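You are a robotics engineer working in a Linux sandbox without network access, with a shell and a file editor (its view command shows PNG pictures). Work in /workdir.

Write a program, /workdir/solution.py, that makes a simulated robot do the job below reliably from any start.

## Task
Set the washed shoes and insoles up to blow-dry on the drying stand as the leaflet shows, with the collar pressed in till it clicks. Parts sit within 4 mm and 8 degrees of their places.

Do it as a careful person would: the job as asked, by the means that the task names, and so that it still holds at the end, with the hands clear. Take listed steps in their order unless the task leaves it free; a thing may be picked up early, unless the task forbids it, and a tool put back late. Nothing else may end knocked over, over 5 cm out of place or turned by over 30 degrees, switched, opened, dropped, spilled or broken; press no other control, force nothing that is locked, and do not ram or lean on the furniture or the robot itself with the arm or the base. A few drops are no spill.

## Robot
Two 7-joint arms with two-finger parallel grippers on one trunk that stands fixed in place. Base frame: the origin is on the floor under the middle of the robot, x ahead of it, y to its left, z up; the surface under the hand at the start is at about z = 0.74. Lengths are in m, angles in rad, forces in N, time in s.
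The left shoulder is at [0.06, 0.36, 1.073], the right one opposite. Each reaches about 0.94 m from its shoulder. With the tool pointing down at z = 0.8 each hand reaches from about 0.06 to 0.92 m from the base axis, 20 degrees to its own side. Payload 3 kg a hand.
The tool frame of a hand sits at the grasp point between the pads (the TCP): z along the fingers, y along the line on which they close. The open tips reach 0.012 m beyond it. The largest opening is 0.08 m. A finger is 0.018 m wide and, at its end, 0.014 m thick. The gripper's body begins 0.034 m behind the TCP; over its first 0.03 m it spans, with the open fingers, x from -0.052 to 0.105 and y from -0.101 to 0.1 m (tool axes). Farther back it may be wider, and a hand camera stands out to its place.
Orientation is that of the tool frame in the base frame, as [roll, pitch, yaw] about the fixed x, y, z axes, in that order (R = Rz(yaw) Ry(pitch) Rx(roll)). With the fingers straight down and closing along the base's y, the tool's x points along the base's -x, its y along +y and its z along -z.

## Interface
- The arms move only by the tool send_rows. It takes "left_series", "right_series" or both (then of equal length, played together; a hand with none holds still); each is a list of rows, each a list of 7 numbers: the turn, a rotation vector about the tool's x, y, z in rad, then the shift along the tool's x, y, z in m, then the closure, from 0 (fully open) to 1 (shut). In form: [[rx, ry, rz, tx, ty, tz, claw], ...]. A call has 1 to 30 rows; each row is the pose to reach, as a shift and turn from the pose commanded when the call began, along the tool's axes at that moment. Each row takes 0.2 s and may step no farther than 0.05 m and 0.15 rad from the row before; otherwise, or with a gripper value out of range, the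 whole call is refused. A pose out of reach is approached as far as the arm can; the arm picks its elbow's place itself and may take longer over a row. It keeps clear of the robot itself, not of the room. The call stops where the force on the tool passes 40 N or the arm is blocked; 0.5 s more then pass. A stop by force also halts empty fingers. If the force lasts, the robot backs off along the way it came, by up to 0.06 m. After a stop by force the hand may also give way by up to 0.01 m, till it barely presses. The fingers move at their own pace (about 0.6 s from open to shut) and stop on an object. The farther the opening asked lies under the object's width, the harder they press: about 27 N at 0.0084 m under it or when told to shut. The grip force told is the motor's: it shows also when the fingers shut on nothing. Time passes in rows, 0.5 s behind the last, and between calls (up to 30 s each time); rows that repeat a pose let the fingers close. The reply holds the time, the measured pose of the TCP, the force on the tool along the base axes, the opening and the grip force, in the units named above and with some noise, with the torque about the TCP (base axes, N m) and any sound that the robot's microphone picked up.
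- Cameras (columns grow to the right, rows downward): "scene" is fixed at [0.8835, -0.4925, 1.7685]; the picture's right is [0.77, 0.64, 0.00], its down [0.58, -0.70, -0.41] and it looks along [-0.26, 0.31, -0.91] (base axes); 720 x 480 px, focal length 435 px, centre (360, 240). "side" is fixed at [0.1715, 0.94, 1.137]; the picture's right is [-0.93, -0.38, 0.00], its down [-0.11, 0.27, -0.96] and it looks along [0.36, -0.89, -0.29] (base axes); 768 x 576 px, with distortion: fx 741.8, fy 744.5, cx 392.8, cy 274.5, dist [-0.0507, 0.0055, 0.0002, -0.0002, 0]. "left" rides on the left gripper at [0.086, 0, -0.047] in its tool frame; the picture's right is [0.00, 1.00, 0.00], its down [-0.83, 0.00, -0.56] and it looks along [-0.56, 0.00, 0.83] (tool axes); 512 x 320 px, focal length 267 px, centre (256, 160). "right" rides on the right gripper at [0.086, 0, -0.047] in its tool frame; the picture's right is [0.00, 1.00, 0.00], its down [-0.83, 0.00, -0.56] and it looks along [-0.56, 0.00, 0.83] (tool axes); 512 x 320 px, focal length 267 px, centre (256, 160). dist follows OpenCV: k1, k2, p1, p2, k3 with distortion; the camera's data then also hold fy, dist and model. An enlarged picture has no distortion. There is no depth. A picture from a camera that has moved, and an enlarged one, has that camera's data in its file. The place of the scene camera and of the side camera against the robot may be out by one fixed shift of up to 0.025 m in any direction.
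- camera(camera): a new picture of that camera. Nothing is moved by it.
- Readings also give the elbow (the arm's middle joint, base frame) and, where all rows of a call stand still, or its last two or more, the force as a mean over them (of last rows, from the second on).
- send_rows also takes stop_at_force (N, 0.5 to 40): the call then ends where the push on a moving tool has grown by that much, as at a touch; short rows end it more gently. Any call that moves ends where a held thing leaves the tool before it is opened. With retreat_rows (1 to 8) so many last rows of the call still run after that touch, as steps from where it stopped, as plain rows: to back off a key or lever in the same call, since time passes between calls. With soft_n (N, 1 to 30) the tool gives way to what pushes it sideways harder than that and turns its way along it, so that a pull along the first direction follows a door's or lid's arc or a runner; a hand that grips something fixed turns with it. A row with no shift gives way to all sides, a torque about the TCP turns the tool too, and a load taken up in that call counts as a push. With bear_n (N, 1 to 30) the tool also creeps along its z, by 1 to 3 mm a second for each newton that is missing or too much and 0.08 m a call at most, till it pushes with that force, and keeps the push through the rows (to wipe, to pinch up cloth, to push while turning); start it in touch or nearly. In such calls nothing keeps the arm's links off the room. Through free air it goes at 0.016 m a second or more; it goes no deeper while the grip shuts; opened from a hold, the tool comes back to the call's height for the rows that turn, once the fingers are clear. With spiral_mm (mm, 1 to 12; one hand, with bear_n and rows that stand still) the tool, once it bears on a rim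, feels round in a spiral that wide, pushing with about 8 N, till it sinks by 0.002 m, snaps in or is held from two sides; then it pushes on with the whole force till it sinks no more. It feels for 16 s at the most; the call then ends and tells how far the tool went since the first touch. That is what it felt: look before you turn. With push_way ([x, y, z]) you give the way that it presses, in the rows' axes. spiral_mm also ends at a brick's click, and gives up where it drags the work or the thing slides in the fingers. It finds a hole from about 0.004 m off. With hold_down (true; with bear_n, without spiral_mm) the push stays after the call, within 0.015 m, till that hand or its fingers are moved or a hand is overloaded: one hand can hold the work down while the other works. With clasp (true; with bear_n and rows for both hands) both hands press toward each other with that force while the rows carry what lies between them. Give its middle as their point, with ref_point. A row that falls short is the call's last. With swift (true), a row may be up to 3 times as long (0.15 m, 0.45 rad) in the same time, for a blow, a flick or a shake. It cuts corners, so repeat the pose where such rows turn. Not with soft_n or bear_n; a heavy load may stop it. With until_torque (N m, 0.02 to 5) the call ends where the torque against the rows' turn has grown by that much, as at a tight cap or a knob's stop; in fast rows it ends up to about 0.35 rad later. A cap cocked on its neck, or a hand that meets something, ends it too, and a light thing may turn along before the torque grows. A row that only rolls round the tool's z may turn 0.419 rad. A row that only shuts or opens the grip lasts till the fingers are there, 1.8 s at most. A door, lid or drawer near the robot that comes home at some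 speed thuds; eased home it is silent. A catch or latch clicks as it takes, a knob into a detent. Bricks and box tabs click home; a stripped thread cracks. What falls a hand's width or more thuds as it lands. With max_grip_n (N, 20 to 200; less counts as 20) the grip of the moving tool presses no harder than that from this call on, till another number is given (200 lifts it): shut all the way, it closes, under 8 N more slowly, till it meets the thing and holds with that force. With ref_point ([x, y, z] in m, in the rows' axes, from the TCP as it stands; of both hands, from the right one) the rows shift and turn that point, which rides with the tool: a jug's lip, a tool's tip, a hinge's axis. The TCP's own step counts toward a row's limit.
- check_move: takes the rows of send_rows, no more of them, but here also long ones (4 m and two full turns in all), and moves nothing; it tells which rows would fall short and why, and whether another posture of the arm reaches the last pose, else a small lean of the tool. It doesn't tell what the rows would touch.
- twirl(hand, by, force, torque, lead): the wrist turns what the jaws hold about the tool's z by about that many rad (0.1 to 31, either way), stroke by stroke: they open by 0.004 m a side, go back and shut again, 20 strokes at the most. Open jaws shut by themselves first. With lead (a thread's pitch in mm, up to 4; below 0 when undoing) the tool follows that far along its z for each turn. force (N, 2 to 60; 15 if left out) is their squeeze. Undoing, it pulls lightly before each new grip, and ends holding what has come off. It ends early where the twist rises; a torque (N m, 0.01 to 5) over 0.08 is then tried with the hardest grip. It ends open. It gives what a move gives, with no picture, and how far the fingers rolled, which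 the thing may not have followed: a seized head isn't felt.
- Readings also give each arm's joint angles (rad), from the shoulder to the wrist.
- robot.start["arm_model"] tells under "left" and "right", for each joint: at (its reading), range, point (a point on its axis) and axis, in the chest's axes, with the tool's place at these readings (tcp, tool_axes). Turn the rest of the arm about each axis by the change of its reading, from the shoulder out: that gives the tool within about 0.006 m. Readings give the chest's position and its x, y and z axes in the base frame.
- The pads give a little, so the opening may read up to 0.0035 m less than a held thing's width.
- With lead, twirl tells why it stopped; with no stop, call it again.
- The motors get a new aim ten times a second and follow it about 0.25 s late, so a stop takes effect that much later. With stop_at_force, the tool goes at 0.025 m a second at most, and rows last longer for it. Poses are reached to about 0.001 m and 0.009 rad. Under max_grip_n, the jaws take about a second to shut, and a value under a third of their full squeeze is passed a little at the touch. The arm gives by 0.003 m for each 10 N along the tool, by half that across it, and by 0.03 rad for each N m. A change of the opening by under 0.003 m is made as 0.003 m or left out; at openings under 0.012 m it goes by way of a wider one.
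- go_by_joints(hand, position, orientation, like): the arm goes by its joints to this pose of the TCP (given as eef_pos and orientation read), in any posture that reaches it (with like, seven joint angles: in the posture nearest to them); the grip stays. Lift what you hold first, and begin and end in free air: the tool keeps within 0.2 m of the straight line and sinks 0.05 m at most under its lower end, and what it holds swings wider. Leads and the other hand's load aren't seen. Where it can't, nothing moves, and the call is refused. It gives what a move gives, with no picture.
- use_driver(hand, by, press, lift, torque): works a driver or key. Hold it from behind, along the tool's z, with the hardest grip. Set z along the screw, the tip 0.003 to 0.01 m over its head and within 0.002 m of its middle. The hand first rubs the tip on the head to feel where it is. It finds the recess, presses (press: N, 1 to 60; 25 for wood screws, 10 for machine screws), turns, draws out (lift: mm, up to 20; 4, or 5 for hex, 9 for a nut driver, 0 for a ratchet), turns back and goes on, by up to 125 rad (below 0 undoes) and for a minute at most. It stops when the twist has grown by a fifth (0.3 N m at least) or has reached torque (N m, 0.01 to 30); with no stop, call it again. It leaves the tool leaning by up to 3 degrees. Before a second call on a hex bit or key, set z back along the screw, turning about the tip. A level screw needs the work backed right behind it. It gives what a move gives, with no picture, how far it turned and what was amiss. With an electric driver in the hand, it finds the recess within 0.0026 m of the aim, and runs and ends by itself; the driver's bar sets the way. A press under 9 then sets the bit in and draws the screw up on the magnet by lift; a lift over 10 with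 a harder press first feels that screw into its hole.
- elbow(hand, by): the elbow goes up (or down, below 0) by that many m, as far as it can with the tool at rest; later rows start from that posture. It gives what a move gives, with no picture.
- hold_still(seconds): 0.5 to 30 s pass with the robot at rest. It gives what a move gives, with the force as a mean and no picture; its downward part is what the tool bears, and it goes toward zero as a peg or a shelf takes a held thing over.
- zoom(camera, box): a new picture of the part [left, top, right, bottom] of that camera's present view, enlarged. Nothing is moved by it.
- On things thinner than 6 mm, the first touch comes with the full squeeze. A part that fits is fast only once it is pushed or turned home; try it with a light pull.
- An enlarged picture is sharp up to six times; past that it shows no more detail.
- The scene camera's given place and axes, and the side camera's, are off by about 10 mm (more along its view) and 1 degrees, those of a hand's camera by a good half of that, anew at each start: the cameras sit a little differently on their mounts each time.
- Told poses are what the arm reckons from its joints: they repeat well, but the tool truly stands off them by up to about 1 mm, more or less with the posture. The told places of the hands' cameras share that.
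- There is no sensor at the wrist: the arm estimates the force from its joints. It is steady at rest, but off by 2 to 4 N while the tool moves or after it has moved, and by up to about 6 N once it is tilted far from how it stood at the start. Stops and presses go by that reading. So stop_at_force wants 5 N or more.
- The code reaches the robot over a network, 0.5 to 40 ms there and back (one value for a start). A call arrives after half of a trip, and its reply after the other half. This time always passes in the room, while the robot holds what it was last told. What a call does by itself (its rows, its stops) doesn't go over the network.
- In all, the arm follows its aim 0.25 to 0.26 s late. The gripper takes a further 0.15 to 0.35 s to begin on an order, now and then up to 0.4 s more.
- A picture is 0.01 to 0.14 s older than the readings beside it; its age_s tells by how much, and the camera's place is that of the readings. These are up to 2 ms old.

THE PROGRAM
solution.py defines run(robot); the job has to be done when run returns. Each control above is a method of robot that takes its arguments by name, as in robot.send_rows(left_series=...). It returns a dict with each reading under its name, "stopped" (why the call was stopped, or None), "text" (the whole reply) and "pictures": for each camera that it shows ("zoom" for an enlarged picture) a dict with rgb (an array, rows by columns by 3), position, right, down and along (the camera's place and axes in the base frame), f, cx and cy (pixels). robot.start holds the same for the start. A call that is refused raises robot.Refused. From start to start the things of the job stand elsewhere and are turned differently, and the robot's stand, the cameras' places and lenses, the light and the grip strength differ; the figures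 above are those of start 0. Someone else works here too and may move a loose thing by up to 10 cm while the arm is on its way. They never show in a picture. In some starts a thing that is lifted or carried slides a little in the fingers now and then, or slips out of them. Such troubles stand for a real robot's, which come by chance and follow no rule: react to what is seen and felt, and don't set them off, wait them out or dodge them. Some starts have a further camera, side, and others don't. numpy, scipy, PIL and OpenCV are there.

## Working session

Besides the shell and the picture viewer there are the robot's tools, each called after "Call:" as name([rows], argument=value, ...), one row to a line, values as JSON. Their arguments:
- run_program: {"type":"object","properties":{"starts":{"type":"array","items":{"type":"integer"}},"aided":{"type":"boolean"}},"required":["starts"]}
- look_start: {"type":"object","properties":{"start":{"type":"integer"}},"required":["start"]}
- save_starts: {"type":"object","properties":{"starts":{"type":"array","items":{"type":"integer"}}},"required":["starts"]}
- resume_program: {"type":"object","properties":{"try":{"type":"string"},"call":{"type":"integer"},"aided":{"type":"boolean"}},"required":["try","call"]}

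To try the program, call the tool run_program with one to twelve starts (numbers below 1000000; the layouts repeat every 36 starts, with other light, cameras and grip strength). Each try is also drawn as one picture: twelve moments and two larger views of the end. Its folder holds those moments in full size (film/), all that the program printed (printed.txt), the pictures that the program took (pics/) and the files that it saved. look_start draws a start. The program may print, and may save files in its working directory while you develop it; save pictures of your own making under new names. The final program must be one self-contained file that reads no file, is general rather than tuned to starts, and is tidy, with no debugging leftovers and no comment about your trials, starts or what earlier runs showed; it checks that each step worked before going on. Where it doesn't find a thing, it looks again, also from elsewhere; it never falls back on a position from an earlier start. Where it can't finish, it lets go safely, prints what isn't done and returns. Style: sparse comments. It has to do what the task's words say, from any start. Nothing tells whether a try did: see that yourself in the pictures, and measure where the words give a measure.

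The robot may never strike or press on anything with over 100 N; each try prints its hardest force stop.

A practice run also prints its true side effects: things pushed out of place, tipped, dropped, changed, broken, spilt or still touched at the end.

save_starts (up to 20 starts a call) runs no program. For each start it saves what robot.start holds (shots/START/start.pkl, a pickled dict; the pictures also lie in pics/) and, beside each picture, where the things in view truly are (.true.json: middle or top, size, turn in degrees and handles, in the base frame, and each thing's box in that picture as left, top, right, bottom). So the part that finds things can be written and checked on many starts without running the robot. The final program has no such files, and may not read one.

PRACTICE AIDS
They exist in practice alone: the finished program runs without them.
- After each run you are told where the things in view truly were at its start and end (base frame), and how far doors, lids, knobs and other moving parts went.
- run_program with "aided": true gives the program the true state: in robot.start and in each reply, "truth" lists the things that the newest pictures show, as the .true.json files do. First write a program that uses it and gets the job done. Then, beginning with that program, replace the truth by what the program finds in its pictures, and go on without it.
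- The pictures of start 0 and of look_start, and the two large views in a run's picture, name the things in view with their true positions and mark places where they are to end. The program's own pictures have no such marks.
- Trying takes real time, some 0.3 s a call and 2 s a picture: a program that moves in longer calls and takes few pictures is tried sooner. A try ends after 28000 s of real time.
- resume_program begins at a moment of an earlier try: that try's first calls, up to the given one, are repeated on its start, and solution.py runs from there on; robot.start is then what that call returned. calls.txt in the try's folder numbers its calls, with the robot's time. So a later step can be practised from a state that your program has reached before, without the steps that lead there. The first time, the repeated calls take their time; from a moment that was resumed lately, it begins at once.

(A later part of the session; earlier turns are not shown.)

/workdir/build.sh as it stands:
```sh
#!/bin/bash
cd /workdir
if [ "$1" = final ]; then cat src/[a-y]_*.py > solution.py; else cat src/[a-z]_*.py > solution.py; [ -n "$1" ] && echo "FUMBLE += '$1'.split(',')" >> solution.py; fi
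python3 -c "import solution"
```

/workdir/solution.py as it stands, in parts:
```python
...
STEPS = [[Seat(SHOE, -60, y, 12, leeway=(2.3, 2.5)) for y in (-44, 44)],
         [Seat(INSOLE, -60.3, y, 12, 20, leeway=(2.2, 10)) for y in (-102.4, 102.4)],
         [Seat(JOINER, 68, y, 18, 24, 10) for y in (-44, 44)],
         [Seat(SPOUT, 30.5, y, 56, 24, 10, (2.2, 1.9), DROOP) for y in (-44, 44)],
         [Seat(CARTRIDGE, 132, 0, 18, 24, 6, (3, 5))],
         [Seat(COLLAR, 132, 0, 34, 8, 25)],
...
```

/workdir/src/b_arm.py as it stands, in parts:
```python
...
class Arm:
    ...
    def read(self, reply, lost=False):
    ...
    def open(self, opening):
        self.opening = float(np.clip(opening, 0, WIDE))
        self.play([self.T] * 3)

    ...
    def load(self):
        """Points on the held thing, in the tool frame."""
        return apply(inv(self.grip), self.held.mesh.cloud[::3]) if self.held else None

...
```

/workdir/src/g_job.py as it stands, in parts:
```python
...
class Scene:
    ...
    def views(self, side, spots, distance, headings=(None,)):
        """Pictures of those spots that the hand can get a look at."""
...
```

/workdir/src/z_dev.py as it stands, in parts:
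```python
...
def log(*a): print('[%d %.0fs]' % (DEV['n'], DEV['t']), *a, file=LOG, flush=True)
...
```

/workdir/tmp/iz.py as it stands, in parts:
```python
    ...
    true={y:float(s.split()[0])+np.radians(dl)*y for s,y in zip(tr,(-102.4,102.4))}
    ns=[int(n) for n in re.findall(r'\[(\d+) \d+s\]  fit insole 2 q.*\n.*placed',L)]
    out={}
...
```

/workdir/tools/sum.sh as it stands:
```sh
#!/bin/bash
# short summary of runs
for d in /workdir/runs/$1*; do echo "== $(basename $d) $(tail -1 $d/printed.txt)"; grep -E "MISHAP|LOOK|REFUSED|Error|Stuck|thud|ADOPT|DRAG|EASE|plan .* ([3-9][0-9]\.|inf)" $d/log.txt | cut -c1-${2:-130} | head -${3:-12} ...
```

Call:
run_program(starts=[42,58,50,85], aided=true)

```text
start 42: the program ran to its end; ended at 1171 s after 933 calls; force stops 0; side effects: none; picture: runs/050_start42/film.png
truly, at the start (base frame, m): drying stand middle [0.788, 0.129, 0.761], turned -90.0 degrees; washed green shoe middle [0.615, 0.445, 0.774], turned 117.0 degrees; washed insole middle [0.844, 0.432, 0.782], turned -93.0 degrees; pipe joiner middle [0.701, -0.4, 0.771], turned -39.0 degrees; air spout middle [0.629, -0.154, 0.768], turned 37.0 degrees; washed green shoe middle [0.755, 0.418, 0.774], turned -97.0 degrees; washed insole middle [0.884, 0.43, 0.782], turned -93.0 degrees; pipe joiner middle [0.498, -0.044, 0.771], turned -168.0 degrees; air spout middle [0.789, -0.318, 0.768], turned -76.0 degrees; scent cartridge middle [0.588, -0.27, 0.751], turned 68.0 degrees; travel hair dryer middle [0.774, -0.105, 0.762], turned 14.0 degrees; dryer collar middle [0.705, -0.27, 0.76], turned -88.0 degrees
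truly, at the end (base frame, m): drying stand middle [0.788, 0.129, 0.761], turned -90.0 degrees; washed green shoe middle [0.744, 0.19, 0.786], turned -90.0 degrees; washed insole middle [0.888, 0.188, 0.784], turned -90.0 degrees; pipe joiner middle [0.744, 0.062, 0.789], turned 11.0 degrees; air spout middle [0.832, 0.101, 0.822], turned -91.0 degrees; washed green shoe middle [0.832, 0.188, 0.786], turned -90.0 degrees; washed insole middle [0.684, 0.189, 0.784], turned -90.0 degrees; pipe joiner middle [0.832, 0.062, 0.789], turned -102.0 degrees; air spout middle [0.744, 0.101, 0.822], turned -91.0 degrees; scent cartridge middle [0.787, -0.004, 0.769], turned 90.0 degrees; travel hair dryer middle [0.788, -0.048, 0.855], turned -89.0 degrees; dryer collar middle [0.787, -0.003, 0.794], turned -61.0 degrees
All parts are in place.
sho 1.8/0/0 sho 0.5/0/0 ins 1.6/0/5 ins 2.5/0/5 joi 1.3/0/3 joi 1.4/0/3 spo 3.7/-1/4 spo 3.8/-1/4 car 0.9/0/0 col 0.6/0/0 dry 2.3/1/3
real 695 robot 1172 calls 932 q3 0.61

start 58: the program ran to its end; ended at 1202 s after 873 calls; force stops 0; side effects: none; picture: runs/050_start58/film.png
truly, at the start (base frame, m): drying stand middle [0.627, 0.02, 0.761], turned -90.0 degrees; washed green shoe middle [0.417, 0.279, 0.774], turned -109.0 degrees; washed insole middle [0.739, 0.335, 0.782], turned -95.0 degrees; pipe joiner middle [0.477, -0.269, 0.772], turned -118.0 degrees; air spout middle [0.779, -0.092, 0.768], turned -82.0 degrees; washed green shoe middle [0.639, 0.34, 0.774], turned -105.0 degrees; washed insole middle [0.779, 0.332, 0.782], turned -95.0 degrees; pipe joiner middle [0.582, -0.386, 0.771], turned 61.0 degrees; air spout middle [0.411, -0.096, 0.768], turned -78.0 degrees; scent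 cartridge middle [0.428, -0.193, 0.751], turned 80.0 degrees; travel hair dryer middle [0.462, -0.33, 0.761], turned -23.0 degrees; dryer collar middle [0.835, -0.272, 0.76], turned 100.0 degrees; wooden dryer holder middle [0.738, -0.24, 0.758], turned -90.0 degrees; wooden insole holder middle [0.761, 0.334, 0.76], turned -95.0 degrees
truly, at the end (base frame, m): drying stand middle [0.627, 0.02, 0.761], turned -90.0 degrees; washed green shoe middle [0.671, 0.081, 0.786], turned -90.0 degrees; washed insole middle [0.524, 0.079, 0.784], turned -90.0 degrees; pipe joiner middle [0.584, -0.047, 0.789], turned -34.0 degrees; air spout middle [0.585, -0.008, 0.822], turned -92.0 degrees; washed green shoe middle [0.583, 0.082, 0.786], turned -90.0 degrees; washed insole middle [0.731, 0.08, 0.784], turned -90.0 degrees; pipe joiner middle [0.671, -0.047, 0.789], turned 101.0 degrees; air spout middle [0.671, -0.008, 0.822], turned -90.0 degrees; scent cartridge middle [0.627, -0.112, 0.769], turned 90.0 degrees; travel hair dryer middle [0.627, -0.156, 0.855], turned -90.0 degrees; dryer collar middle [0.627, -0.112, 0.794], turned 143.0 degrees
All parts are in place.
sho 2.4/0/0 sho 1.6/0/0 ins 2.1/0/3 ins 1.5/0/5 joi 1.2/0/3 joi 1.0/0/3 spo 3.9/-2/4 spo 3.5/0/4 car 0.3/0/0 col 0.1/0/0 dry 1.7/0/2
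real 719 robot 1202 calls 872 q3 0.69

start 50: the program ran to its end; ended at 1103 s after 748 calls; force stops 0; side effects: none; picture: runs/050_start50/film.png
truly, at the start (base frame, m): drying stand middle [0.563, -0.086, 0.761], turned -20.0 degrees; washed green shoe middle [0.494, 0.156, 0.774], turned 8.0 degrees; washed insole middle [0.721, 0.206, 0.782], turned -88.0 degrees; pipe joiner middle [0.61, -0.558, 0.771], turned -98.0 degrees; air spout middle [0.385, -0.525, 0.768], turned -176.0 degrees; washed green shoe middle [0.582, 0.318, 0.774], turned -44.0 degrees; washed insole middle [0.761, 0.207, 0.782], turned -88.0 degrees; pipe joiner middle [0.679, -0.451, 0.771], turned -70.0 degrees; air spout middle [0.644, -0.352, 0.768], turned -75.0 degrees; scent cartridge middle [0.428, -0.375, 0.751], turned -133.0 degrees; travel hair dryer middle [0.885, -0.451, 0.762], turned -63.0 degrees; dryer collar middle [0.554, -0.403, 0.76], turned 172.0 degrees; wooden insole holder middle [0.742, 0.207, 0.76], turned -88.0 degrees; leaflet middle [0.917, -0.082, 0.873], turned -88.0 degrees; wooden dryer holder middle [0.738, -0.34, 0.758], turned -90.0 degrees
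truly, at the end (base frame, m): drying stand middle [0.564, -0.086, 0.761], turned -20.0 degrees; washed green shoe middle [0.492, -0.107, 0.786], turned -20.0 degrees; washed insole middle [0.471, -0.163, 0.784], turned -20.0 degrees; pipe joiner middle [0.612, -0.15, 0.789], turned -54.0 degrees; air spout middle [0.574, -0.136, 0.822], turned -20.0 degrees; washed green shoe middle [0.523, -0.024, 0.786], turned -20.0 degrees; washed insole middle [0.543, 0.032, 0.784], turned -20.0 degrees; pipe joiner middle [0.642, -0.068, 0.789], turned -9.0 degrees; air spout middle [0.605, -0.052, 0.822], turned -23.0 degrees; scent cartridge middle [0.686, -0.132, 0.769], turned 160.0 degrees; travel hair dryer middle [0.729, -0.148, 0.855], turned -22.0 degrees; dryer collar middle [0.687, -0.132, 0.794], turned -159.0 degrees; wooden dryer holder middle [0.738, -0.34, 0.758], turned -90.0 degrees
All parts are in place.
sho 0.9/0/0 sho 0.6/0/0 ins 2.0/0/5 ins 1.5/0/5 joi 1.1/0/3 joi 1.1/0/3 spo 4.6/0/4 spo 5.1/-3/4 car 1.7/0/0 col 0.7/0/0 dry 2.0/-2/2
real 698 robot 1103 calls 747 q3 0.88

start 85: the program ran to its end; ended at 1030 s after 774 calls; force stops 0; side effects: none; picture: runs/050_start85/film.png
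truly, at the start (base frame, m): drying stand middle [0.621, 0.084, 0.761], turned 7.0 degrees; washed green shoe middle [0.42, 0.351, 0.774], turned -75.0 degrees; washed insole middle [0.773, 0.367, 0.782], turned -105.0 degrees; pipe joiner middle [0.539, -0.131, 0.771], turned -124.0 degrees; air spout middle [0.524, -0.359, 0.768], turned 97.0 degrees; washed green shoe middle [0.602, 0.352, 0.774], turned -114.0 degrees; washed insole middle [0.812, 0.357, 0.782], turned -105.0 degrees; pipe joiner middle [0.564, -0.454, 0.771], turned 137.0 degrees; air spout middle [0.608, -0.209, 0.768], turned -166.0 degrees; scent cartridge middle [0.388, -0.093, 0.751], turned 48.0 degrees; travel hair dryer middle [0.747, -0.347, 0.761], turned -167.0 degrees; dryer collar middle [0.386, -0.296, 0.76], turned -144.0 degrees; wooden dryer holder middle [0.738, -0.19, 0.758], turned -90.0 degrees; leaflet middle [0.917, 0.03, 0.873], turned -90.0 degrees; wooden insole holder middle [0.794, 0.362, 0.76], turned -105.0 degrees
truly, at the end (base frame, m): drying stand middle [0.621, 0.083, 0.761], turned 7.0 degrees; washed green shoe middle [0.567, 0.033, 0.786], turned 7.0 degrees; washed insole middle [0.549, 0.18, 0.784], turned 7.0 degrees; pipe joiner middle [0.693, 0.048, 0.789], turned -94.0 degrees; air spout middle [0.653, 0.044, 0.822], turned 6.0 degrees; washed green shoe middle [0.556, 0.12, 0.786], turned 7.0 degrees; washed insole middle [0.574, -0.027, 0.784], turned 7.0 degrees; pipe joiner middle [0.682, 0.135, 0.789], turned 168.0 degrees; air spout middle [0.644, 0.13, 0.823], turned 7.0 degrees; scent cartridge middle [0.751, 0.098, 0.769], turned -173.0 degrees; travel hair dryer middle [0.796, 0.105, 0.855], turned 7.0 degrees; dryer collar middle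 [0.752, 0.099, 0.794], turned -121.0 degrees
All parts are in place.
sho 0.9/0/0 sho 1.0/0/0 ins 1.5/0/5 ins 2.5/0/5 joi 1.2/0/3 joi 1.5/0/2 spo 4.7/-1/4 spo 2.7/0/4 car 1.9/0/0 col 0.5/0/0 dry 1.7/0/2
real 632 robot 1030 calls 773 q3 0.65
```

```bash
cd /workdir; for d in runs/050_* runs/047_*; do echo "$(basename $d): $(grep -E 'TRUE (spout|joiner)' $d/log.txt | sed 's/.*TRUE //' | tr '\n' ' ')"; done; tools/sum.sh 050; for d in runs/050_*; do echo -n "$(basename $d): "; awk '/TAKE/{k=$5; printf "\n   %s: ",k} /touch: left|bear: left|spiral: left/{ printf "%s %s; ", $3,$5 }' $d/log.txt | grep -E "bear|spiral"; done
```

```text
050_start42: joiner [-1.2  0.4 -0. ] 0 3 joiner [-1.4  0.4 -0. ] 0 3 spout [-2.7  0.3 -2.5] -1.0 4 spout [-2.8  0.3 -2.5] -1.0 4 
050_start50: joiner [-0.8  0.8  0. ] 0 3 joiner [-1.   0.2  0. ] 0 3 spout [-3.7  0.8 -2.5] 0.0 4 spout [-3.7  2.3 -2.5] -3.0 4 
050_start58: joiner [-0.9  0.8 -0. ] 0 3 joiner [-1.  -0.2 -0. ] 0 3 spout [-2.3  1.7 -2.5] -2.0 4 spout [-2.5 -0.3 -2.5] 0.0 4 
050_start85: joiner [-1.1  0.2 -0. ] 0 3 joiner [-1.5 -0.1 -0. ] 0 2 spout [-3.8  1.1 -2.5] -1.0 4 spout [-2.2 -0.4 -1.5] 0.0 4 
047_start37: joiner [0.1 1.6 0. ] 0 3 joiner [-1.   1.8  0. ] 0 3 spout [-2.4  1.9 -2.5] 0.0 4 spout [-2.5  0.1 -2.5] 2.0 4 
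047_start42: joiner [-1.  0.  0.] 0 3 joiner [-35.  23.  -6.] 0 148 spout [-2.4  0.  -2.5] 0.0 4 spout [ -0.4   1.  -13.5] 0.0 20 
047_start43: joiner [-1.2 -0.8  0. ] 0 3 joiner [-0.7 -0.8  0. ] 0 3 spout [-3.7  0.5 -2.5] 0.0 4 spout [-3.2 -0.5 -2.5] -1.0 4 
047_start48: joiner [-1.6  0.   0. ] 0 3 joiner [-1.  -0.7  0. ] 0 3 spout [-3.1  1.5 -2.5] -1.0 4 spout [-2.5 -0.3 -2.5] -1.0 4 
047_start58: joiner [-1.  1.  0.] 0 3 joiner [-1.  1.  0.] 0 2 spout [-2.4 -1.  -2.5] 1.0 4 spout [-2.4  2.  -2.5] -1.0 4 
047_start59: joiner [0.3 0.8 0. ] 0 2 joiner [-0.2  0.8  0. ] 0 3 spout [-2.2  0.5 -2.5] 1.0 4 spout [-2.7 -0.5 -2.5] 2.0 4 
047_start74: joiner [-0.2  1.2  0. ] 0 2 joiner [-1.8  1.2  0. ] 0 2 spout [-2.7  0.5 -2.5] 0.0 4 spout [-3.2 -0.5 -2.5] 3.0 4 
047_start76: joiner [-1.1 -0.   0. ] 0 2 joiner [-1.1  1.1  0. ] 0 3 spout [-2.1 -1.  -2.5] 2.0 4 spout [-3.2  0.3 -2.5] 0.0 4 
047_start83: joiner [-0.1 -0.1  0. ] 0 3 joiner [-0.9  0.5  0. ] 0 2 spout [-2.9  0.  -2.5] 0.0 4 spout [-2.6 -0.3 -2.5] 0.0 4 
047_start87: joiner [-0.6  0.5  0. ] 0 2 joiner [-1.2 -0.4  0. ] 0 2 spout [-2.1 -0.6 -2.5] 1.0 4 spout [-2.7 -0.5 -2.5] 0.0 4 
047_start91: joiner [-1.1 -0.4  0. ] 0 3 joiner [ 0.5 -1.1  0. ] 0 3 spout [-2.7  1.2 -2.5] -3.0 4 spout [-1.5  1.5 -2.5] -3.0 4 
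047_start93: joiner [0.4 0.5 0. ] 0 3 joiner [-1.2  0.6  0. ] 0 3 spout [-2.1  0.4 -2.5] 0.0 4 spout [-2.8  1.5 -2.5] -1.0 4 
== 050_start42 real 695 robot 1172 calls 932 q3 0.61
[109 142s] MISHAP the shoe is not where it was
[210 272s] plan insole 39.1 1 Stop
[629 762s] plan dryer 52.2 3 Stop
[666 819s] plan dryer 30.3 2 Stop
[769 937s] ADOPT
[773 961s] MISHAP the dryer does not go down into its place
[809 1012s] ADOPT
[826 1031s] ADOPT
== 050_start50 real 698 robot 1103 calls 747 q3 0.88
[529 720s] plan dryer 45.4 3 Stop
[666 968s] MISHAP the dryer does not go down into its place
[687 1005s] ADOPT
== 050_start58 real 719 robot 1202 calls 872 q3 0.69
[116 161s] ADOPT
[122 166s] ADOPT
[554 711s] ADOPT
[560 718s] ADOPT
[584 754s] MISHAP the dryer slipped out of the fingers
[738 970s] ADOPT
[742 994s] MISHAP the dryer does not go down into its place
[766 1035s] ADOPT
[778 1053s] ADOPT
== 050_start85 real 632 robot 1030 calls 773 q3 0.65
[549 681s] plan dryer 42.4 1 Handover
[594 773s] ADOPT
[610 789s] ADOPT
[621 803s] ADOPT
[625 824s] MISHAP the dryer does not go down into its place
[649 862s] ADOPT
[663 881s] ADOPT
050_start42:    joiner: touch: 24.0; bear: 23.9; touch: 24.0; bear: 24.6; spiral: 0.9; 
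   joiner: touch: 23.9; bear: 4.7; 
   spout: touch: 22.6; bear: 0.2; 
   collar: touch: 8.2; bear: 8.2; touch: 8.1; bear: 8.2; spiral: 1.9; 
   dryer: touch: 26.0; bear: 14.6; bear: 3.0; 
   dryer: touch: 28.5; bear: 28.2; touch: 28.5; bear: 28.2; spiral: 28.0; touch: 0.6; 
050_start50:    joiner: touch: 24.2; bear: 24.0; touch: 23.7; bear: 23.6; spiral: -0.2; 
   spout: touch: 24.0; bear: 23.7; touch: 23.8; bear: 23.5; spiral: -0.2; 
   collar: touch: 7.9; bear: 7.7; touch: 8.0; bear: 7.7; spiral: 1.5; 
   dryer: touch: 26.6; bear: 26.5; touch: 26.7; bear: 26.5; spiral: -1.6; 
   dryer: touch: 27.9; bear: 27.7; touch: 28.0; bear: 28.1; spiral: 27.7; touch: -0.1; 
050_start58:    joiner: touch: 23.6; bear: 23.6; touch: 23.7; bear: 23.5; spiral: -0.3; 
   spout: touch: 23.8; bear: 23.5; touch: 23.6; bear: 23.9; spiral: -0.5; 
   collar: touch: 8.1; bear: 7.8; touch: 9.3; bear: 7.8; spiral: 1.7; 
   dryer: touch: 28.3; bear: 27.8; touch: 28.5; bear: 28.7; spiral: 28.1; touch: 0.5; 
050_start85:    joiner: touch: 24.2; bear: 23.8; touch: 23.4; bear: 4.5; 
   spout: touch: 24.2; bear: 24.0; touch: 24.3; bear: 23.2; spiral: -0.7; 
   collar: touch: 7.6; bear: 7.5; touch: 7.5; bear: 7.5; spiral: 1.3; 
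   dryer: touch: 29.4; bear: 29.0; touch: 27.9; bear: 27.7; spiral: 27.4; touch: -0.3; 
```

View /workdir/runs/050_start50/film.png

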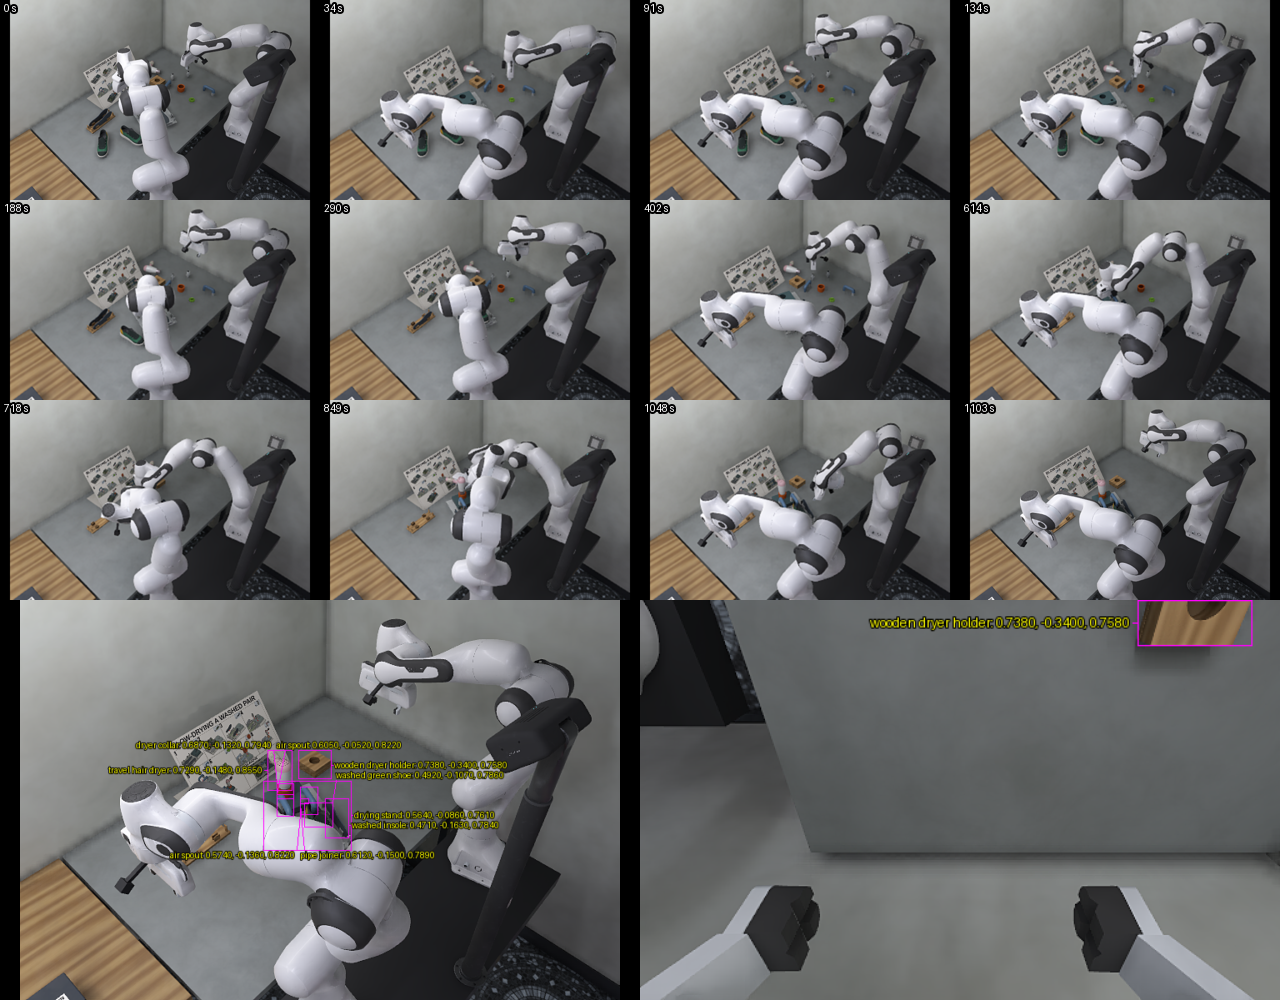

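```bash
cd /workdir; ls runs/050_start50 runs/050_start50/film | grep -v fit_ | head -40; ls shots | head -40; python3 - <<'EOF'
import json,glob
f=sorted(glob.glob('/workdir/shots/0/pics/*scene*.true.json'))
print(f)
d=json.load(open(f[0]))
for t in (d if isinstance(d,list) else d.get('things',d)):
    if 'spout' in str(t) or 'stand' in str(t): print(t)
EOF
```

```text
runs/050_start50:
calls.txt
film
film.png
log.txt
pics
printed.txt
solution.py
views.pkl

runs/050_start50/film:
00_0s.png
01_34s.png
02_91s.png
03_134s.png
04_188s.png
05_290s.png
06_402s.png
07_614s.png
08_718s.png
09_849s.png
10_1048s.png
11_1103s.png
0
1
10
11
12
13
14
15
16
17
18
19
2
20
21
22
23
3
4
5
6
7
8
9
['/workdir/shots/0/pics/000_scene.true.json']
{'name': 'drying stand', 'centre': [0.454, 0.006, 0.761], 'size': [0.34, 0.23, 0.042], 'yaw': 167.0, 'tilt': 0, 'foot_top_z': [0.74, 0.782], 'box': [339, 118, 428, 245]}
{'name': 'air spout', 'centre': [0.573, -0.433, 0.768], 'size': [0.103, 0.028, 0.057], 'yaw': -80.0, 'tilt': 0, 'foot_top_z': [0.74, 0.797], 'box': [257, 303, 288, 346]}
{'name': 'air spout', 'centre': [0.717, -0.106, 0.768], 'size': [0.103, 0.028, 0.057], 'yaw': -76.0, 'tilt': 0, 'foot_top_z': [0.74, 0.797], 'box': [395, 241, 419, 282]}
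```

```bash
cd /workdir; for d in runs/050_* runs/047_*; do echo "$(basename $d): $(awk '/TAKE/{k=$5} /placed/{ if(k=="spout") print }' $d/log.txt | sed 's/.*placed//; s/truth-est.*//' | tr -s ' ' | tr '\n' ' ') | $(grep -E 'END spout' $d/log.txt | sed 's/.*END spout//' | tr '\n' ' ') | $(grep -E 'TRUE spout' $d/log.txt | sed 's/.*TRUE spout//' | tr -s ' '| tr '\n' ' ')"; done
```

```text
050_start42:  [-0.4 0.3 0. 0. -0. 0.3] [0.5 0.3]   [-0.8 -0.1 0.1 -0. -0. -0.6] [0.8 0.6]   [-0.7 0.3 0.1 -0. -0. -0.3] [0.8 0.3]   [ 0.2 0.6 -0. -0.1 -0. -0.8] [0.7 0.8]   |  [1.4 2.3]  [1.6 1. ]  |  [-2.7 0.3 -2.5] -1.0 4  [-2.8 0.3 -2.5] -1.0 4 
050_start50:  [ 0.3 0.9 0. 0.5 -0.6 -1. ] [0.7 1.3]   [-0.6 1.1 0. -0. -0. -0.6] [1.3 0.6]   |  [1.2 0.9]  [2.4 2.2]  |  [-3.7 0.8 -2.5] 0.0 4  [-3.7 2.3 -2.5] -3.0 4 
050_start58:  [-0.8 -0. 1. -0.4 -0.4 -0.1] [1.4 0.6]   [-0.5 -1.2 0. 0.1 -0. 1.1] [1.3 1.1]   [-0. 0.5 0. -0.1 -0. -0.7] [0.5 0.7]   [-0.4 0.3 0. -0. -0. -0.2] [0.6 0.2]   |  [2.1 2.2]  [0.7 1.1]  |  [-2.3 1.7 -2.5] -2.0 4  [-2.5 -0.3 -2.5] 0.0 4 
050_start85:  [ 1.2 1.5 -0.4 -0. -0.5 -2.1] [1.8 2.1]   [-0.4 0.5 0. -0.1 -0. -0.8] [0.7 0.8]   [ 0. 0.5 -0. 0. -0. 0.1] [0.5 0.1]   [-0.4 0. 0. -0. -0. -0.3] [0.4 0.3]   [ 0.4 0. -0. 0. -0. 0.4] [0.4 0.4]   |  [0.7 0.7]  [0.9 1.3]  |  [-3.8 1.1 -2.5] -1.0 4  [-2.2 -0.4 -1.5] 0.0 4 
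047_start37:  [-1.3 0.2 0.1 0. -0. 0.6] [1.3 0.6]   [-1.2 0.8 0.1 -0. -0. -0.7] [1.5 0.7]   [ 0.1 0.4 -0. -0. -0. -0.5] [0.4 0.5]   |  [1.1 0.7]  [1.2 2.3]  |  [-2.4 1.9 -2.5] 0.0 4  [-2.5 0.1 -2.5] 2.0 4 
047_start42:  [13.4 -4.6 -2.1 -4.5 -9.6 -2.4] [ 9.4 10.9]   [ 2.1 -2.2 -5.7 -4.9 2.6 -0.8] [6.8 5.6]   [-0. 0.3 0. -0.1 -0. -0.9] [0.3 0.9]   [ 1.1 2.1 -0.1 -0. -0. -0.1] [2.4 0.1]   [ 0.4 0.2 -0. 0.1 -0. 1.1] [0.4 1.1]   [-1.5 -1.7 0.1 0. -0. 0.7] [2.3 0.7]   [-1.3 5. -3.9 5. 2.9 -0.7] [4.7 5.8]   [-1.2 3.1 -4.6 2. 4.4 -0.4] [5.2 4.8]   [ 0.1 -5.4 -0. -0. -0. -0.6] [5.3 0.6]   |  [0.3 1.2]  [8.6 9.1]  |  [-2.4 0. -2.5] 0.0 4  [ -0.4 1. -13.5] 0.0 20 
047_start43:  [ 0. -0.1 -0. -0. -0. -0.4] [0.1 0.4]   [-0.7 0.8 0. -0. -0. -0.6] [1.1 0.6]   [ 0.3 0.4 -0. -0. -0. -0.7] [0.5 0.7]   |  [1.  0.8]  [0.7 0.9]  |  [-3.7 0.5 -2.5] 0.0 4  [-3.2 -0.5 -2.5] -1.0 4 
047_start48:  [-0.6 1.1 0. -0.1 -0. -1.2] [1.3 1.3]   [ 0.9 0.8 0.6 0.1 -1.1 -0.8] [1. 1.4]   [-0.6 0.8 0. -0.1 -0. -0.9] [1. 0.9]   |  [1.9 1.6]  [1.1 1.1]  |  [-3.1 1.5 -2.5] -1.0 4  [-2.5 -0.3 -2.5] -1.0 4 
047_start58:  [ 0.5 0.7 -0. -0.1 -0. -0.8] [0.9 0.8]   [-0.5 0.1 0. -0. -0. -0.3] [0.5 0.3]   [ 0.3 0.5 -0. -0. -0. -0.3] [0.6 0.3]   |  [1.3 1.9]  [1.4 1.3]  |  [-2.4 -1. -2.5] 1.0 4  [-2.4 2. -2.5] -1.0 4 
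047_start59:  [-0.7 0.1 0. 0. -0. 0.7] [0.7 0.7]   [-0. 0.2 0. -0. -0. -0.5] [0.2 0.5]   |  [1.  0.8]  [1.2 1.9]  |  [-2.2 0.5 -2.5] 1.0 4  [-2.7 -0.5 -2.5] 2.0 4 
047_start74:  [-0.7 0.2 0.1 0. -0. 0.2] [0.8 0.2]   [ 0.3 0.1 -0. -0. -0. -0.2] [0.4 0.2]   |  [1.  0.4]  [1.7 2.3]  |  [-2.7 0.5 -2.5] 0.0 4  [-3.2 -0.5 -2.5] 3.0 4 
047_start76:  [-0.5 1.2 0. -0.1 -0. -0.9] [1.4 1. ]   [ 0.3 0.8 -0. -0. -0. -0.3] [0.8 0.3]   [-1.3 0.9 0.1 -0. -0. -0. ] [1.6 0. ]   |  [1.4 2.1]  [1.3 1.2]  |  [-2.1 -1. -2.5] 2.0 4  [-3.2 0.3 -2.5] 0.0 4 
047_start83:  [ 0.2 0.2 -0. 0. -0. 0. ] [0.3 0. ]   [-0.6 0. 0. -0. -0. -0.2] [0.6 0.2]   |  [0.7 0.8]  [0.3 0.5]  |  [-2.9 0. -2.5] 0.0 4  [-2.6 -0.3 -2.5] 0.0 4 
047_start87:  [-0.1 -0.2 0. 0. -0. 0.3] [0.2 0.3]   [-0.4 -0. 0. -0. -0. -0.1] [0.4 0.1]   |  [1.3 0.9]  [1.1 1.1]  |  [-2.1 -0.6 -2.5] 1.0 4  [-2.7 -0.5 -2.5] 0.0 4 
047_start91:  [-0.1 0.6 0. -0. -0. -0.6] [0.6 0.6]   [-0. 0.4 0. -0. -0. -0.5] [0.5 0.5]   |  [1.7 2.2]  [1.7 2.4]  |  [-2.7 1.2 -2.5] -3.0 4  [-1.5 1.5 -2.5] -3.0 4 
047_start93:  [ 0.2 -0.1 -0. -0. -0. -0.1] [0.2 0.1]   [-0.3 -0.1 0. 0. -0. 0.3] [0.3 0.3]   [ 0.1 1. -0. -0. -0. -0.4] [1. 0.4]   [-0.2 -0.1 0. -0. -0. -0.3] [0.2 0.3]   |  [0.9 1.7]  [1.8 1.6]  |  [-2.1 0.4 -2.5] 0.0 4  [-2.8 1.5 -2.5] -1.0 4 
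```

```bash
cd /workdir; cat > tmp/drift.py <<'EOF'
import pickle,sys,numpy as np,re
for run in sys.argv[1:]:
    V=pickle.load(open(f'runs/{run}/views.pkl','rb'))
    L=open(f'runs/{run}/log.txt').read()
    tk=[(int(m[0]),int(m[1]),m[2]) for m in re.findall(r'\[(\d+) (\d+)s\] TAKE \w+ (\w+)',L)]
    print(run,[(n,k[:3]) for n,t,k in tk][4:])
    st=None; last={}
    out={1:[],-1:[]}
    for v in V:
        for t in v['truth'] or []:
            if t['name']=='drying stand': st=t
        for t in v['truth'] or []:
            if t['name']=='air spout' and st and abs(t['centre'][2]-0.822)<0.0015 and t['tilt']>2:
                a=np.radians(st['yaw']); d=1e3*(np.array(t['centre'][:2])-st['centre'][:2])
                x,y=d@[np.cos(a),np.sin(a)],d@[-np.sin(a),np.cos(a)]
                s=int(np.sign(y)); key=(round(x-30.5,1),round(y-44*s,1),int((t['yaw']-st['yaw']+180)%360-180))
                if last.get(s)!=key: out[s].append('%d:%s'%(v['n'],'%.1f,%.1f,%d'%key)); last[s]=key
    for s in out: print('   ',' '.join(out[s]))
EOF
./py tmp/drift.py 047_start91 047_start74 050_start50 050_start58 047_start76 047_start37 047_start59
```

```text
047_start91 [(211, 'joi'), (259, 'joi'), (292, 'joi'), (324, 'joi'), (358, 'spo'), (391, 'spo'), (427, 'car'), (460, 'col'), (495, 'col'), (530, 'dry'), (572, 'dry')]
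    390:-2.2,0.2,-1 426:-2.2,0.2,-2 529:-1.2,0.5,-2 566:-1.5,1.5,-2 589:-1.5,1.5,-3
    426:-2.5,0.3,-1 529:-2.5,0.3,-2 566:-2.8,1.2,-2 605:-2.8,1.2,-3
047_start74 [(203, 'joi'), (236, 'joi'), (269, 'spo'), (303, 'spo'), (339, 'spo'), (375, 'car'), (410, 'col'), (442, 'dry'), (473, 'dry')]
    302:-3.3,0.5,1 472:-3.3,-0.5,2 498:-3.3,-0.5,3
    371:-2.7,0.5,0
050_start50 [(233, 'ins'), (278, 'joi'), (328, 'joi'), (362, 'spo'), (412, 'spo'), (448, 'car'), (481, 'col'), (531, 'dry'), (566, 'dry'), (622, 'dry')]
    408:-2.9,0.1,-1 517:-3.3,1.0,-2 672:-3.3,1.0,-3 707:-3.6,2.0,-3
    447:-4.0,0.4,-1 520:-4.0,0.4,0
050_start58 [(218, 'ins'), (265, 'ins'), (299, 'joi'), (348, 'joi'), (390, 'spo'), (441, 'spo'), (480, 'car'), (519, 'col'), (571, 'dry'), (624, 'spo'), (651, 'dry'), (695, 'dry'), (825, 'spo')]
    436:-2.5,1.0,0 514:-2.5,0.0,1 735:-2.5,0.0,2 748:-2.5,-1.0,2 837:-2.5,0.0,2 851:-2.5,0.0,0
    475:-2.5,-1.0,1 550:-2.5,-1.0,2 567:-2.5,-2.0,3 648:-2.5,1.0,-1 735:-2.5,2.0,-1 748:-2.5,2.0,-2
047_start76 [(205, 'ins'), (248, 'joi'), (294, 'joi'), (330, 'joi'), (385, 'spo'), (420, 'spo'), (452, 'car'), (484, 'col'), (517, 'dry'), (565, 'spo'), (589, 'dry'), (634, 'dry'), (669, 'dry')]
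    419:-2.1,1.1,-1 451:-2.1,1.1,-2 516:-1.9,2.1,-2 576:-2.9,2.3,-2 588:-3.1,1.3,0 628:-3.2,0.3,0
    451:-2.0,0.0,0 628:-2.2,-1.0,1 694:-2.2,-1.0,2
047_start37 [(213, 'joi'), (245, 'joi'), (278, 'spo'), (311, 'spo'), (347, 'car'), (377, 'col'), (409, 'dry'), (453, 'dry'), (513, 'spo')]
    310:-2.6,1.1,1 346:-2.5,0.1,1 376:-2.5,0.1,2
    346:-2.5,1.9,0 376:-2.5,1.9,-1 471:-2.5,1.9,-2 487:-2.6,2.8,-2 541:-2.5,1.9,0
047_start59 [(379, 'joi'), (439, 'joi'), (473, 'joi'), (508, 'spo'), (545, 'spo'), (586, 'car'), (620, 'col'), (677, 'col'), (713, 'dry'), (762, 'dry'), (798, 'dry')]
    544:-2.7,0.5,1 585:-2.7,-0.5,1 712:-2.7,-0.5,2
    585:-2.3,0.5,0 830:-2.3,0.5,1
```

```bash
cd /workdir; for f in runs/*/log.txt; do awk -v f=$f '/TAKE/{k=$5} /bear_n.: (1[5-9]|2[0-9]|30)/{ if(k=="joiner"||k=="spout"||k=="cartridge") print f, k, substr($0,1,150) }' $f; done | head; grep -l "bear_n=\(2[0-9]\|30\)\|bear(\(2[0-9]\|30\)" runs/*/solution.py | head -5; grep -h "Seat(JOINER\|Seat(SPOUT" runs/*/solution.py | sort | uniq -c
```

```text
runs/023_start0/solution.py
runs/023_start2/solution.py
runs/023_start3/solution.py
runs/023_start4/solution.py
runs/026_start1/solution.py
      4          [Seat(JOINER, 68, y, 16, 24, 10) for y in (-44, 44)],
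    119          [Seat(JOINER, 68, y, 18, 24, 10) for y in (-44, 44)],
      4          [Seat(SPOUT, 30.5, y, 54, 24, 10) for y in (-44, 44)],
     24          [Seat(SPOUT, 30.5, y, 56, 24, 10) for y in (-44, 44)],
      5          [Seat(SPOUT, 30.5, y, 56, 24, 10, (1.9, 4), DROOP) for y in (-44, 44)],
     64          [Seat(SPOUT, 30.5, y, 56, 24, 10, (2.2, 1.9), DROOP) for y in (-44, 44)],
     26          [Seat(SPOUT, 30.5, y, 56, 24, 10, (2.2, 2.8), DROOP) for y in (-44, 44)],
```

```bash
cd /workdir; ./build.sh; cat >> solution.py <<'EOF'
for seat in STEPS[2] + STEPS[3]: seat.push = 30
EOF
```

```text
(no output)
```

Call:
run_program(starts=[108,111], aided=true)

```text
start 108: the program ran to its end; ended at 793 s after 564 calls; force stops 0; side effects: none; picture: runs/051_start108/film.png
truly, at the start (base frame, m): drying stand middle [0.454, 0.006, 0.761], turned 167.0 degrees; washed green shoe middle [0.485, 0.389, 0.774], turned 102.0 degrees; washed insole middle [0.673, 0.359, 0.782], turned -83.0 degrees; pipe joiner middle [0.561, -0.199, 0.771], turned 19.0 degrees; air spout middle [0.573, -0.433, 0.768], turned -80.0 degrees; washed green shoe middle [0.514, 0.221, 0.774], turned 5.0 degrees; washed insole middle [0.712, 0.363, 0.782], turned -83.0 degrees; pipe joiner middle [0.362, -0.224, 0.771], turned -17.0 degrees; air spout middle [0.717, -0.106, 0.768], turned -76.0 degrees; scent cartridge middle [0.513, -0.264, 0.751], turned -13.0 degrees; travel hair dryer middle [0.813, -0.38, 0.761], turned 40.0 degrees; dryer collar middle [0.733, -0.447, 0.76], turned 90.0 degrees; wooden dryer holder middle [0.738, -0.24, 0.758], turned -90.0 degrees; wooden insole holder middle [0.694, 0.361, 0.76], turned -83.0 degrees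; leaflet middle [0.894, 0.036, 0.873], turned -88.0 degrees
truly, at the end (base frame, m): drying stand middle [0.454, 0.006, 0.761], turned 167.0 degrees; washed green shoe middle [0.503, -0.049, 0.786], turned 167.0 degrees; washed insole middle [0.49, -0.108, 0.784], turned 167.0 degrees; pipe joiner middle [0.399, 0.065, 0.789], turned 67.0 degrees; air spout middle [0.418, -0.029, 0.822], turned 168.0 degrees; washed green shoe middle [0.521, 0.036, 0.786], turned 167.0 degrees; washed insole middle [0.537, 0.094, 0.784], turned 167.0 degrees; pipe joiner middle [0.379, -0.021, 0.789], turned 21.0 degrees; air spout middle [0.437, 0.056, 0.822], turned 167.0 degrees; scent cartridge middle [0.326, 0.036, 0.769], turned 167.0 degrees; travel hair dryer middle [0.282, 0.046, 0.855], turned 167.0 degrees; dryer collar middle [0.326, 0.036, 0.794], turned 128.0 degrees
All parts are in place.
sho 1.2/0/0 sho 1.0/0/0 ins 1.8/0/5 ins 1.4/0/5 joi 1.4/0/2 joi 0.9/0/3 spo 3.7/0/4 spo 4.1/1/4 car 0.7/0/0 col 0.6/0/0 dry 2.4/0/2
real 447 robot 793 calls 563 q3 0.81

start 111: the program ran to its end; ended at 815 s after 667 calls; force stops 0; side effects: none; picture: runs/051_start111/film.png
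truly, at the start (base frame, m): drying stand middle [0.628, 0.055, 0.761], turned -89.0 degrees; washed green shoe middle [0.454, 0.346, 0.774], turned -42.0 degrees; washed insole middle [0.716, 0.365, 0.782], turned -90.0 degrees; pipe joiner middle [0.576, -0.216, 0.771], turned -150.0 degrees; air spout middle [0.387, -0.192, 0.768], turned 3.0 degrees; washed green shoe middle [0.624, 0.352, 0.774], turned -85.0 degrees; washed insole middle [0.756, 0.365, 0.782], turned -90.0 degrees; pipe joiner middle [0.499, -0.254, 0.771], turned 63.0 degrees; air spout middle [0.664, -0.268, 0.768], turned 93.0 degrees; scent cartridge middle [0.364, -0.265, 0.751], turned -36.0 degrees; travel hair dryer middle [0.762, -0.275, 0.817], turned -116.0 degrees; dryer collar middle [0.427, 0.084, 0.76], turned 47.0 degrees; wooden dryer holder middle [0.782, -0.235, 0.758], turned -116.0 degrees; wooden insole holder middle [0.738, 0.365, 0.76], turned -90.0 degrees
truly, at the end (base frame, m): drying stand middle [0.628, 0.055, 0.761], turned -89.0 degrees; washed green shoe middle [0.67, 0.116, 0.786], turned -89.0 degrees; washed insole middle [0.523, 0.113, 0.784], turned -89.0 degrees; pipe joiner middle [0.586, -0.013, 0.789], turned -145.0 degrees; air spout middle [0.674, 0.028, 0.822], turned -90.0 degrees; washed green shoe middle [0.584, 0.114, 0.786], turned -89.0 degrees; washed insole middle [0.731, 0.118, 0.784], turned -89.0 degrees; pipe joiner middle [0.674, -0.011, 0.789], turned 80.0 degrees; air spout middle [0.587, 0.026, 0.822], turned -91.0 degrees; scent cartridge middle [0.63, -0.077, 0.769], turned -89.0 degrees; travel hair dryer middle [0.633, -0.121, 0.855], turned -88.0 degrees; dryer collar middle [0.631, -0.077, 0.794], turned 79.0 degrees
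All parts are in place.
sho 1.3/0/0 sho 1.1/0/0 ins 1.7/0/3 ins 1.9/0/5 joi 1.0/0/3 joi 0.9/0/3 spo 4.0/-2/4 spo 3.6/-1/4 car 1.5/0/0 col 0.4/0/0 dry 1.8/1/2
real 451 robot 815 calls 666 q3 0.48
```

```bash
cd /workdir; for d in runs/051_*; do awk '/TAKE/{k=$5} /bear_n|put: left|touch: left/{ if(k=="joiner"||k=="spout") print k, substr($0,1,130) }' $d/log.txt | head -14; done; ./py tmp/drift.py 051_start108 051_start111; ./build.sh
```

```text
joiner [291 395s] touch: left -0.2
joiner [292 397s]   rows {'bear_n': 30} F [ -8.  -11.2  30.1] gap 0.0192 STOP  []
joiner [292 397s] put: left -0.3
joiner [330 447s] touch: left 0.2
joiner [331 449s]   rows {'bear_n': 30} F [-8.4  7.7 29.2] gap 0.0192 STOP  []
joiner [331 449s] put: left -0.0
spout [370 500s] touch: left 23.4
spout [372 502s]   rows {'bear_n': 9, 'soft_n': 5} F [-0.7  0.5  0.7] gap 0.0203 STOP  []
spout [373 504s]   rows {'bear_n': 30} F [-1.2 -4.3 28.8] gap 0.0203 STOP  []
spout [373 504s] put: left -1.4
spout [406 544s] touch: left -0.4
spout [407 546s]   rows {'bear_n': 30} F [-1.5 -4.2 30.9] gap 0.0203 STOP  []
spout [407 546s] put: left -1.1
joiner [349 425s] touch: left -0.0
joiner [350 427s]   rows {'bear_n': 30} F [-9.3 -7.7 28.9] gap 0.0192 STOP  []
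joiner [350 427s] put: left -0.4
joiner [383 462s] touch: left 0.1
joiner [384 464s]   rows {'bear_n': 30} F [-9.1 -6.4 29.9] gap 0.0192 STOP  []
joiner [384 464s] put: left -0.1
spout [420 506s] touch: left -0.3
spout [421 508s]   rows {'bear_n': 30} F [-1.3  2.3 29.2] gap 0.0205 STOP  []
spout [421 508s] put: left -2.6
spout [444 530s] touch: left 0.3
spout [445 532s]   rows {'bear_n': 30} F [-2.2  2.3 29.3] gap 0.0205 STOP  []
spout [445 532s] put: left -3.3
spout [478 572s] touch: left 0.1
spout [478 572s] put: left 0.1
051_start108 [(218, 'ins'), (266, 'joi'), (300, 'joi'), (339, 'spo'), (377, 'spo'), (411, 'car'), (446, 'col'), (486, 'dry')]
    410:-3.5,-0.8,1 485:-3.3,-1.8,1
    376:-2.5,-1.9,1 410:-2.9,0.1,1 485:-2.7,-0.9,0
051_start111 [(235, 'ins'), (284, 'ins'), (319, 'joi'), (354, 'joi'), (388, 'spo'), (425, 'spo'), (449, 'spo'), (481, 'spo'), (523, 'car'), (562, 'col'), (599, 'dry')]
    424:-2.7,2.5,-3 448:-2.7,1.5,-1
    515:-2.2,2.5,-1 632:-2.2,2.5,-2
```

```bash
cd /workdir; grep -n "log(\|truth_of\|six(" src/[a-y]_*.py | cut -c1-150; awk 'length>120{print FILENAME": "FNR": "length}' src/[a-y]_*.py; sed -n 1,125p src/a_geometry.py
```

```text
src/e_find.py:18:    logs = np.log(np.vstack([view.rgb[::4, ::4].reshape(-1, 3) for view in views]) + 4.0)
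src/e_find.py:25:        r, g, b = (np.log(cv2.GaussianBlur(view.rgb.astype(np.float32), (0, 0), 0.8) + 4)
src/e_find.py:78:        light = 2 * np.log(sample(view.smooth, rings).mean(2))
src/e_find.py:84:        log('FLIP')
src/g_job.py:88:            log('LOOK', mishap)
src/g_job.py:157:            log('ends', round(own, 2), round(reverse, 2))
src/g_job.py:186:                log('find', kind.name, round(score, 2), thing and six(thing.T))
src/g_job.py:342:        log('touch: left', round(self.left, 1))
src/g_job.py:349:            log('bear: left', round(self.left, 1), 'off', six(inv(self.above(self.left)) @ self.arm.T))
src/g_job.py:367:        log('spiral: left', round(self.left, 1), 'off', six(inv(self.above(self.left)) @ self.arm.T))
src/g_job.py:378:                log('SINK', rise, angle)
src/g_job.py:412:        log('put: left', round(self.left, 1))
src/g_job.py:419:        if seat: log('placed', six(inv(self.frame @ seat.local @ seat.sag) @ thing.T), np.round(thing.kind.misfit(thing.T, self.frame
src/g_job.py:548:            log('EASE', lean, pull[:3, 3])
src/g_job.py:600:            log('regrip', round(found, 2), round(better, 2), six(inv(seen) @ arm.seen))
src/g_job.py:603:                log('ADOPT')
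src/g_job.py:628:        log('across', arm.held.kind.name, round(found, 2), six(inv(grip) @ arm.grip), truth_of(arm.held))
src/g_job.py:682:                log('DRAG', side, top.round(), way.round(), six(T @ DOWN))
src/g_job.py:708:        log('plan', kind.name, round(cost, 1), len(carries), carries and type(carries[0][0]).__name__)
src/g_job.py:772:                log('MISHAP', mishap)
src/g_job.py:808:            t = self.sitter(seat, (30, 40)); log('END', seat.kind.name, t and np.round(seat.kind.misfit(t.T, self.stand.T @ seat.loca
src/d_things.py: 103: 121
src/d_things.py: 118: 125
src/f_plan.py: 146: 125
src/g_job.py: 66: 121
src/g_job.py: 419: 180
src/g_job.py: 808: 151
"""Sets the washed shoes and insoles up to blow-dry on the drying stand.

Lengths are in mm and heights count from the table top. Poses are 4 x 4 matrices.
"""
import contextlib
import copy
import functools
import itertools
import re

import cv2
import numpy as np
from scipy.interpolate import CubicSpline
from scipy.spatial import ConvexHull, cKDTree
from scipy.spatial.distance import cdist
from scipy.spatial.transform import Rotation

TABLE = np.array([0, 0, 740.0])
UP = np.array([0, 0, 1.0])
DOWN = np.diag([-1.0, 1, -1, 1])


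class Mishap(Exception):
    """A step did not go as planned; it may name a thing whose place is in doubt."""

    def __init__(self, text, thing=None):
        super().__init__(text)
        self.thing = thing


class Slip(Mishap):
    """A thing has left the fingers."""


class Jam(Mishap):
    """A held thing has run into something, which may have moved."""


class Stuck(Exception):
    """The job cannot go on."""


# ---------------------------------------------------------------- poses

def pose(rotation, position):
    T = np.eye(4)
    T[:3, :3], T[:3, 3] = rotation, position
    return T


def shift(x=0, y=0, z=0):
    return pose(np.eye(3), (x, y, z))


def turn(x=0, y=0, z=0):
    return pose(Rotation.from_euler('xyz', (x, y, z), degrees=True).as_matrix(), 0)


def twist(six):
    return pose(Rotation.from_rotvec(six[3:]).as_matrix(), six[:3])


def untwist(T):
    return np.r_[T[:3, 3], Rotation.from_matrix(T[:3, :3]).as_rotvec()]


inv = np.linalg.inv


def apply(T, points):
    return np.asarray(points) @ T[:3, :3].T + T[:3, 3]


def length(v):
    return np.sqrt(dot(v, v))


def dot(a, b):
    return np.einsum('...i,...i', a, b)


def unit(v):
    return v / (length(v)[..., None] + 1e-12)


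def wrap(angle):
    return (angle + np.pi) % (2 * np.pi) - np.pi


def heading_of(T):
    return np.degrees(np.arctan2(T[1, 0], T[0, 0]))


def apart(A, B):
    """Distance (mm) and angle (degrees) between two poses."""
    six = untwist(inv(A) @ B)
    return length(six[:3]), np.degrees(length(six[3:]))


def between(A, B, mm, degrees):
    """Poses from A (left out) straight to B, in steps no larger than those given."""
    six = untwist(inv(A) @ B)
    steps = max(1, int(np.ceil(max(np.divide(apart(A, B), (mm, degrees))))))
    return [A @ twist(six * (k + 1) / steps) for k in range(steps)]


# ---------------------------------------------------------------- shapes

class Mesh:
    """Quads lofted through rings of points; each quad has a colour letter."""

    def __init__(self, *lofts, crease=0.5):
        vertices, quads, colours, edges = [], [], [], []
        for rings, letters in lofts:
            rings = np.asarray(rings, float)
            m, n = rings.shape[:2]
            v = sum(map(len, vertices)) + np.arange(m * n).reshape(m, n)
            w = np.roll(v, -1, 1)
            q = sum(map(len, quads)) + np.arange((m - 1) * n).reshape(m - 1, n)
            beside = np.vstack([q[0], q, q[-1]])
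            vertices.append(rings.reshape(-1, 3))
            quads.append(np.stack([v[:-1], w[:-1], w[1:], v[1:]], -1).reshape(-1, 4))
            colours.append(np.broadcast_to(np.array(list(letters))[:, None], q.shape).ravel())
            edges.append(np.stack([v, w, beside[:-1], beside[1:]], -1).reshape(-1, 4))
            edges.append(np.stack([v[:-1], v[1:], np.roll(q, 1, 1), q], -1).reshape(-1, 4))
```

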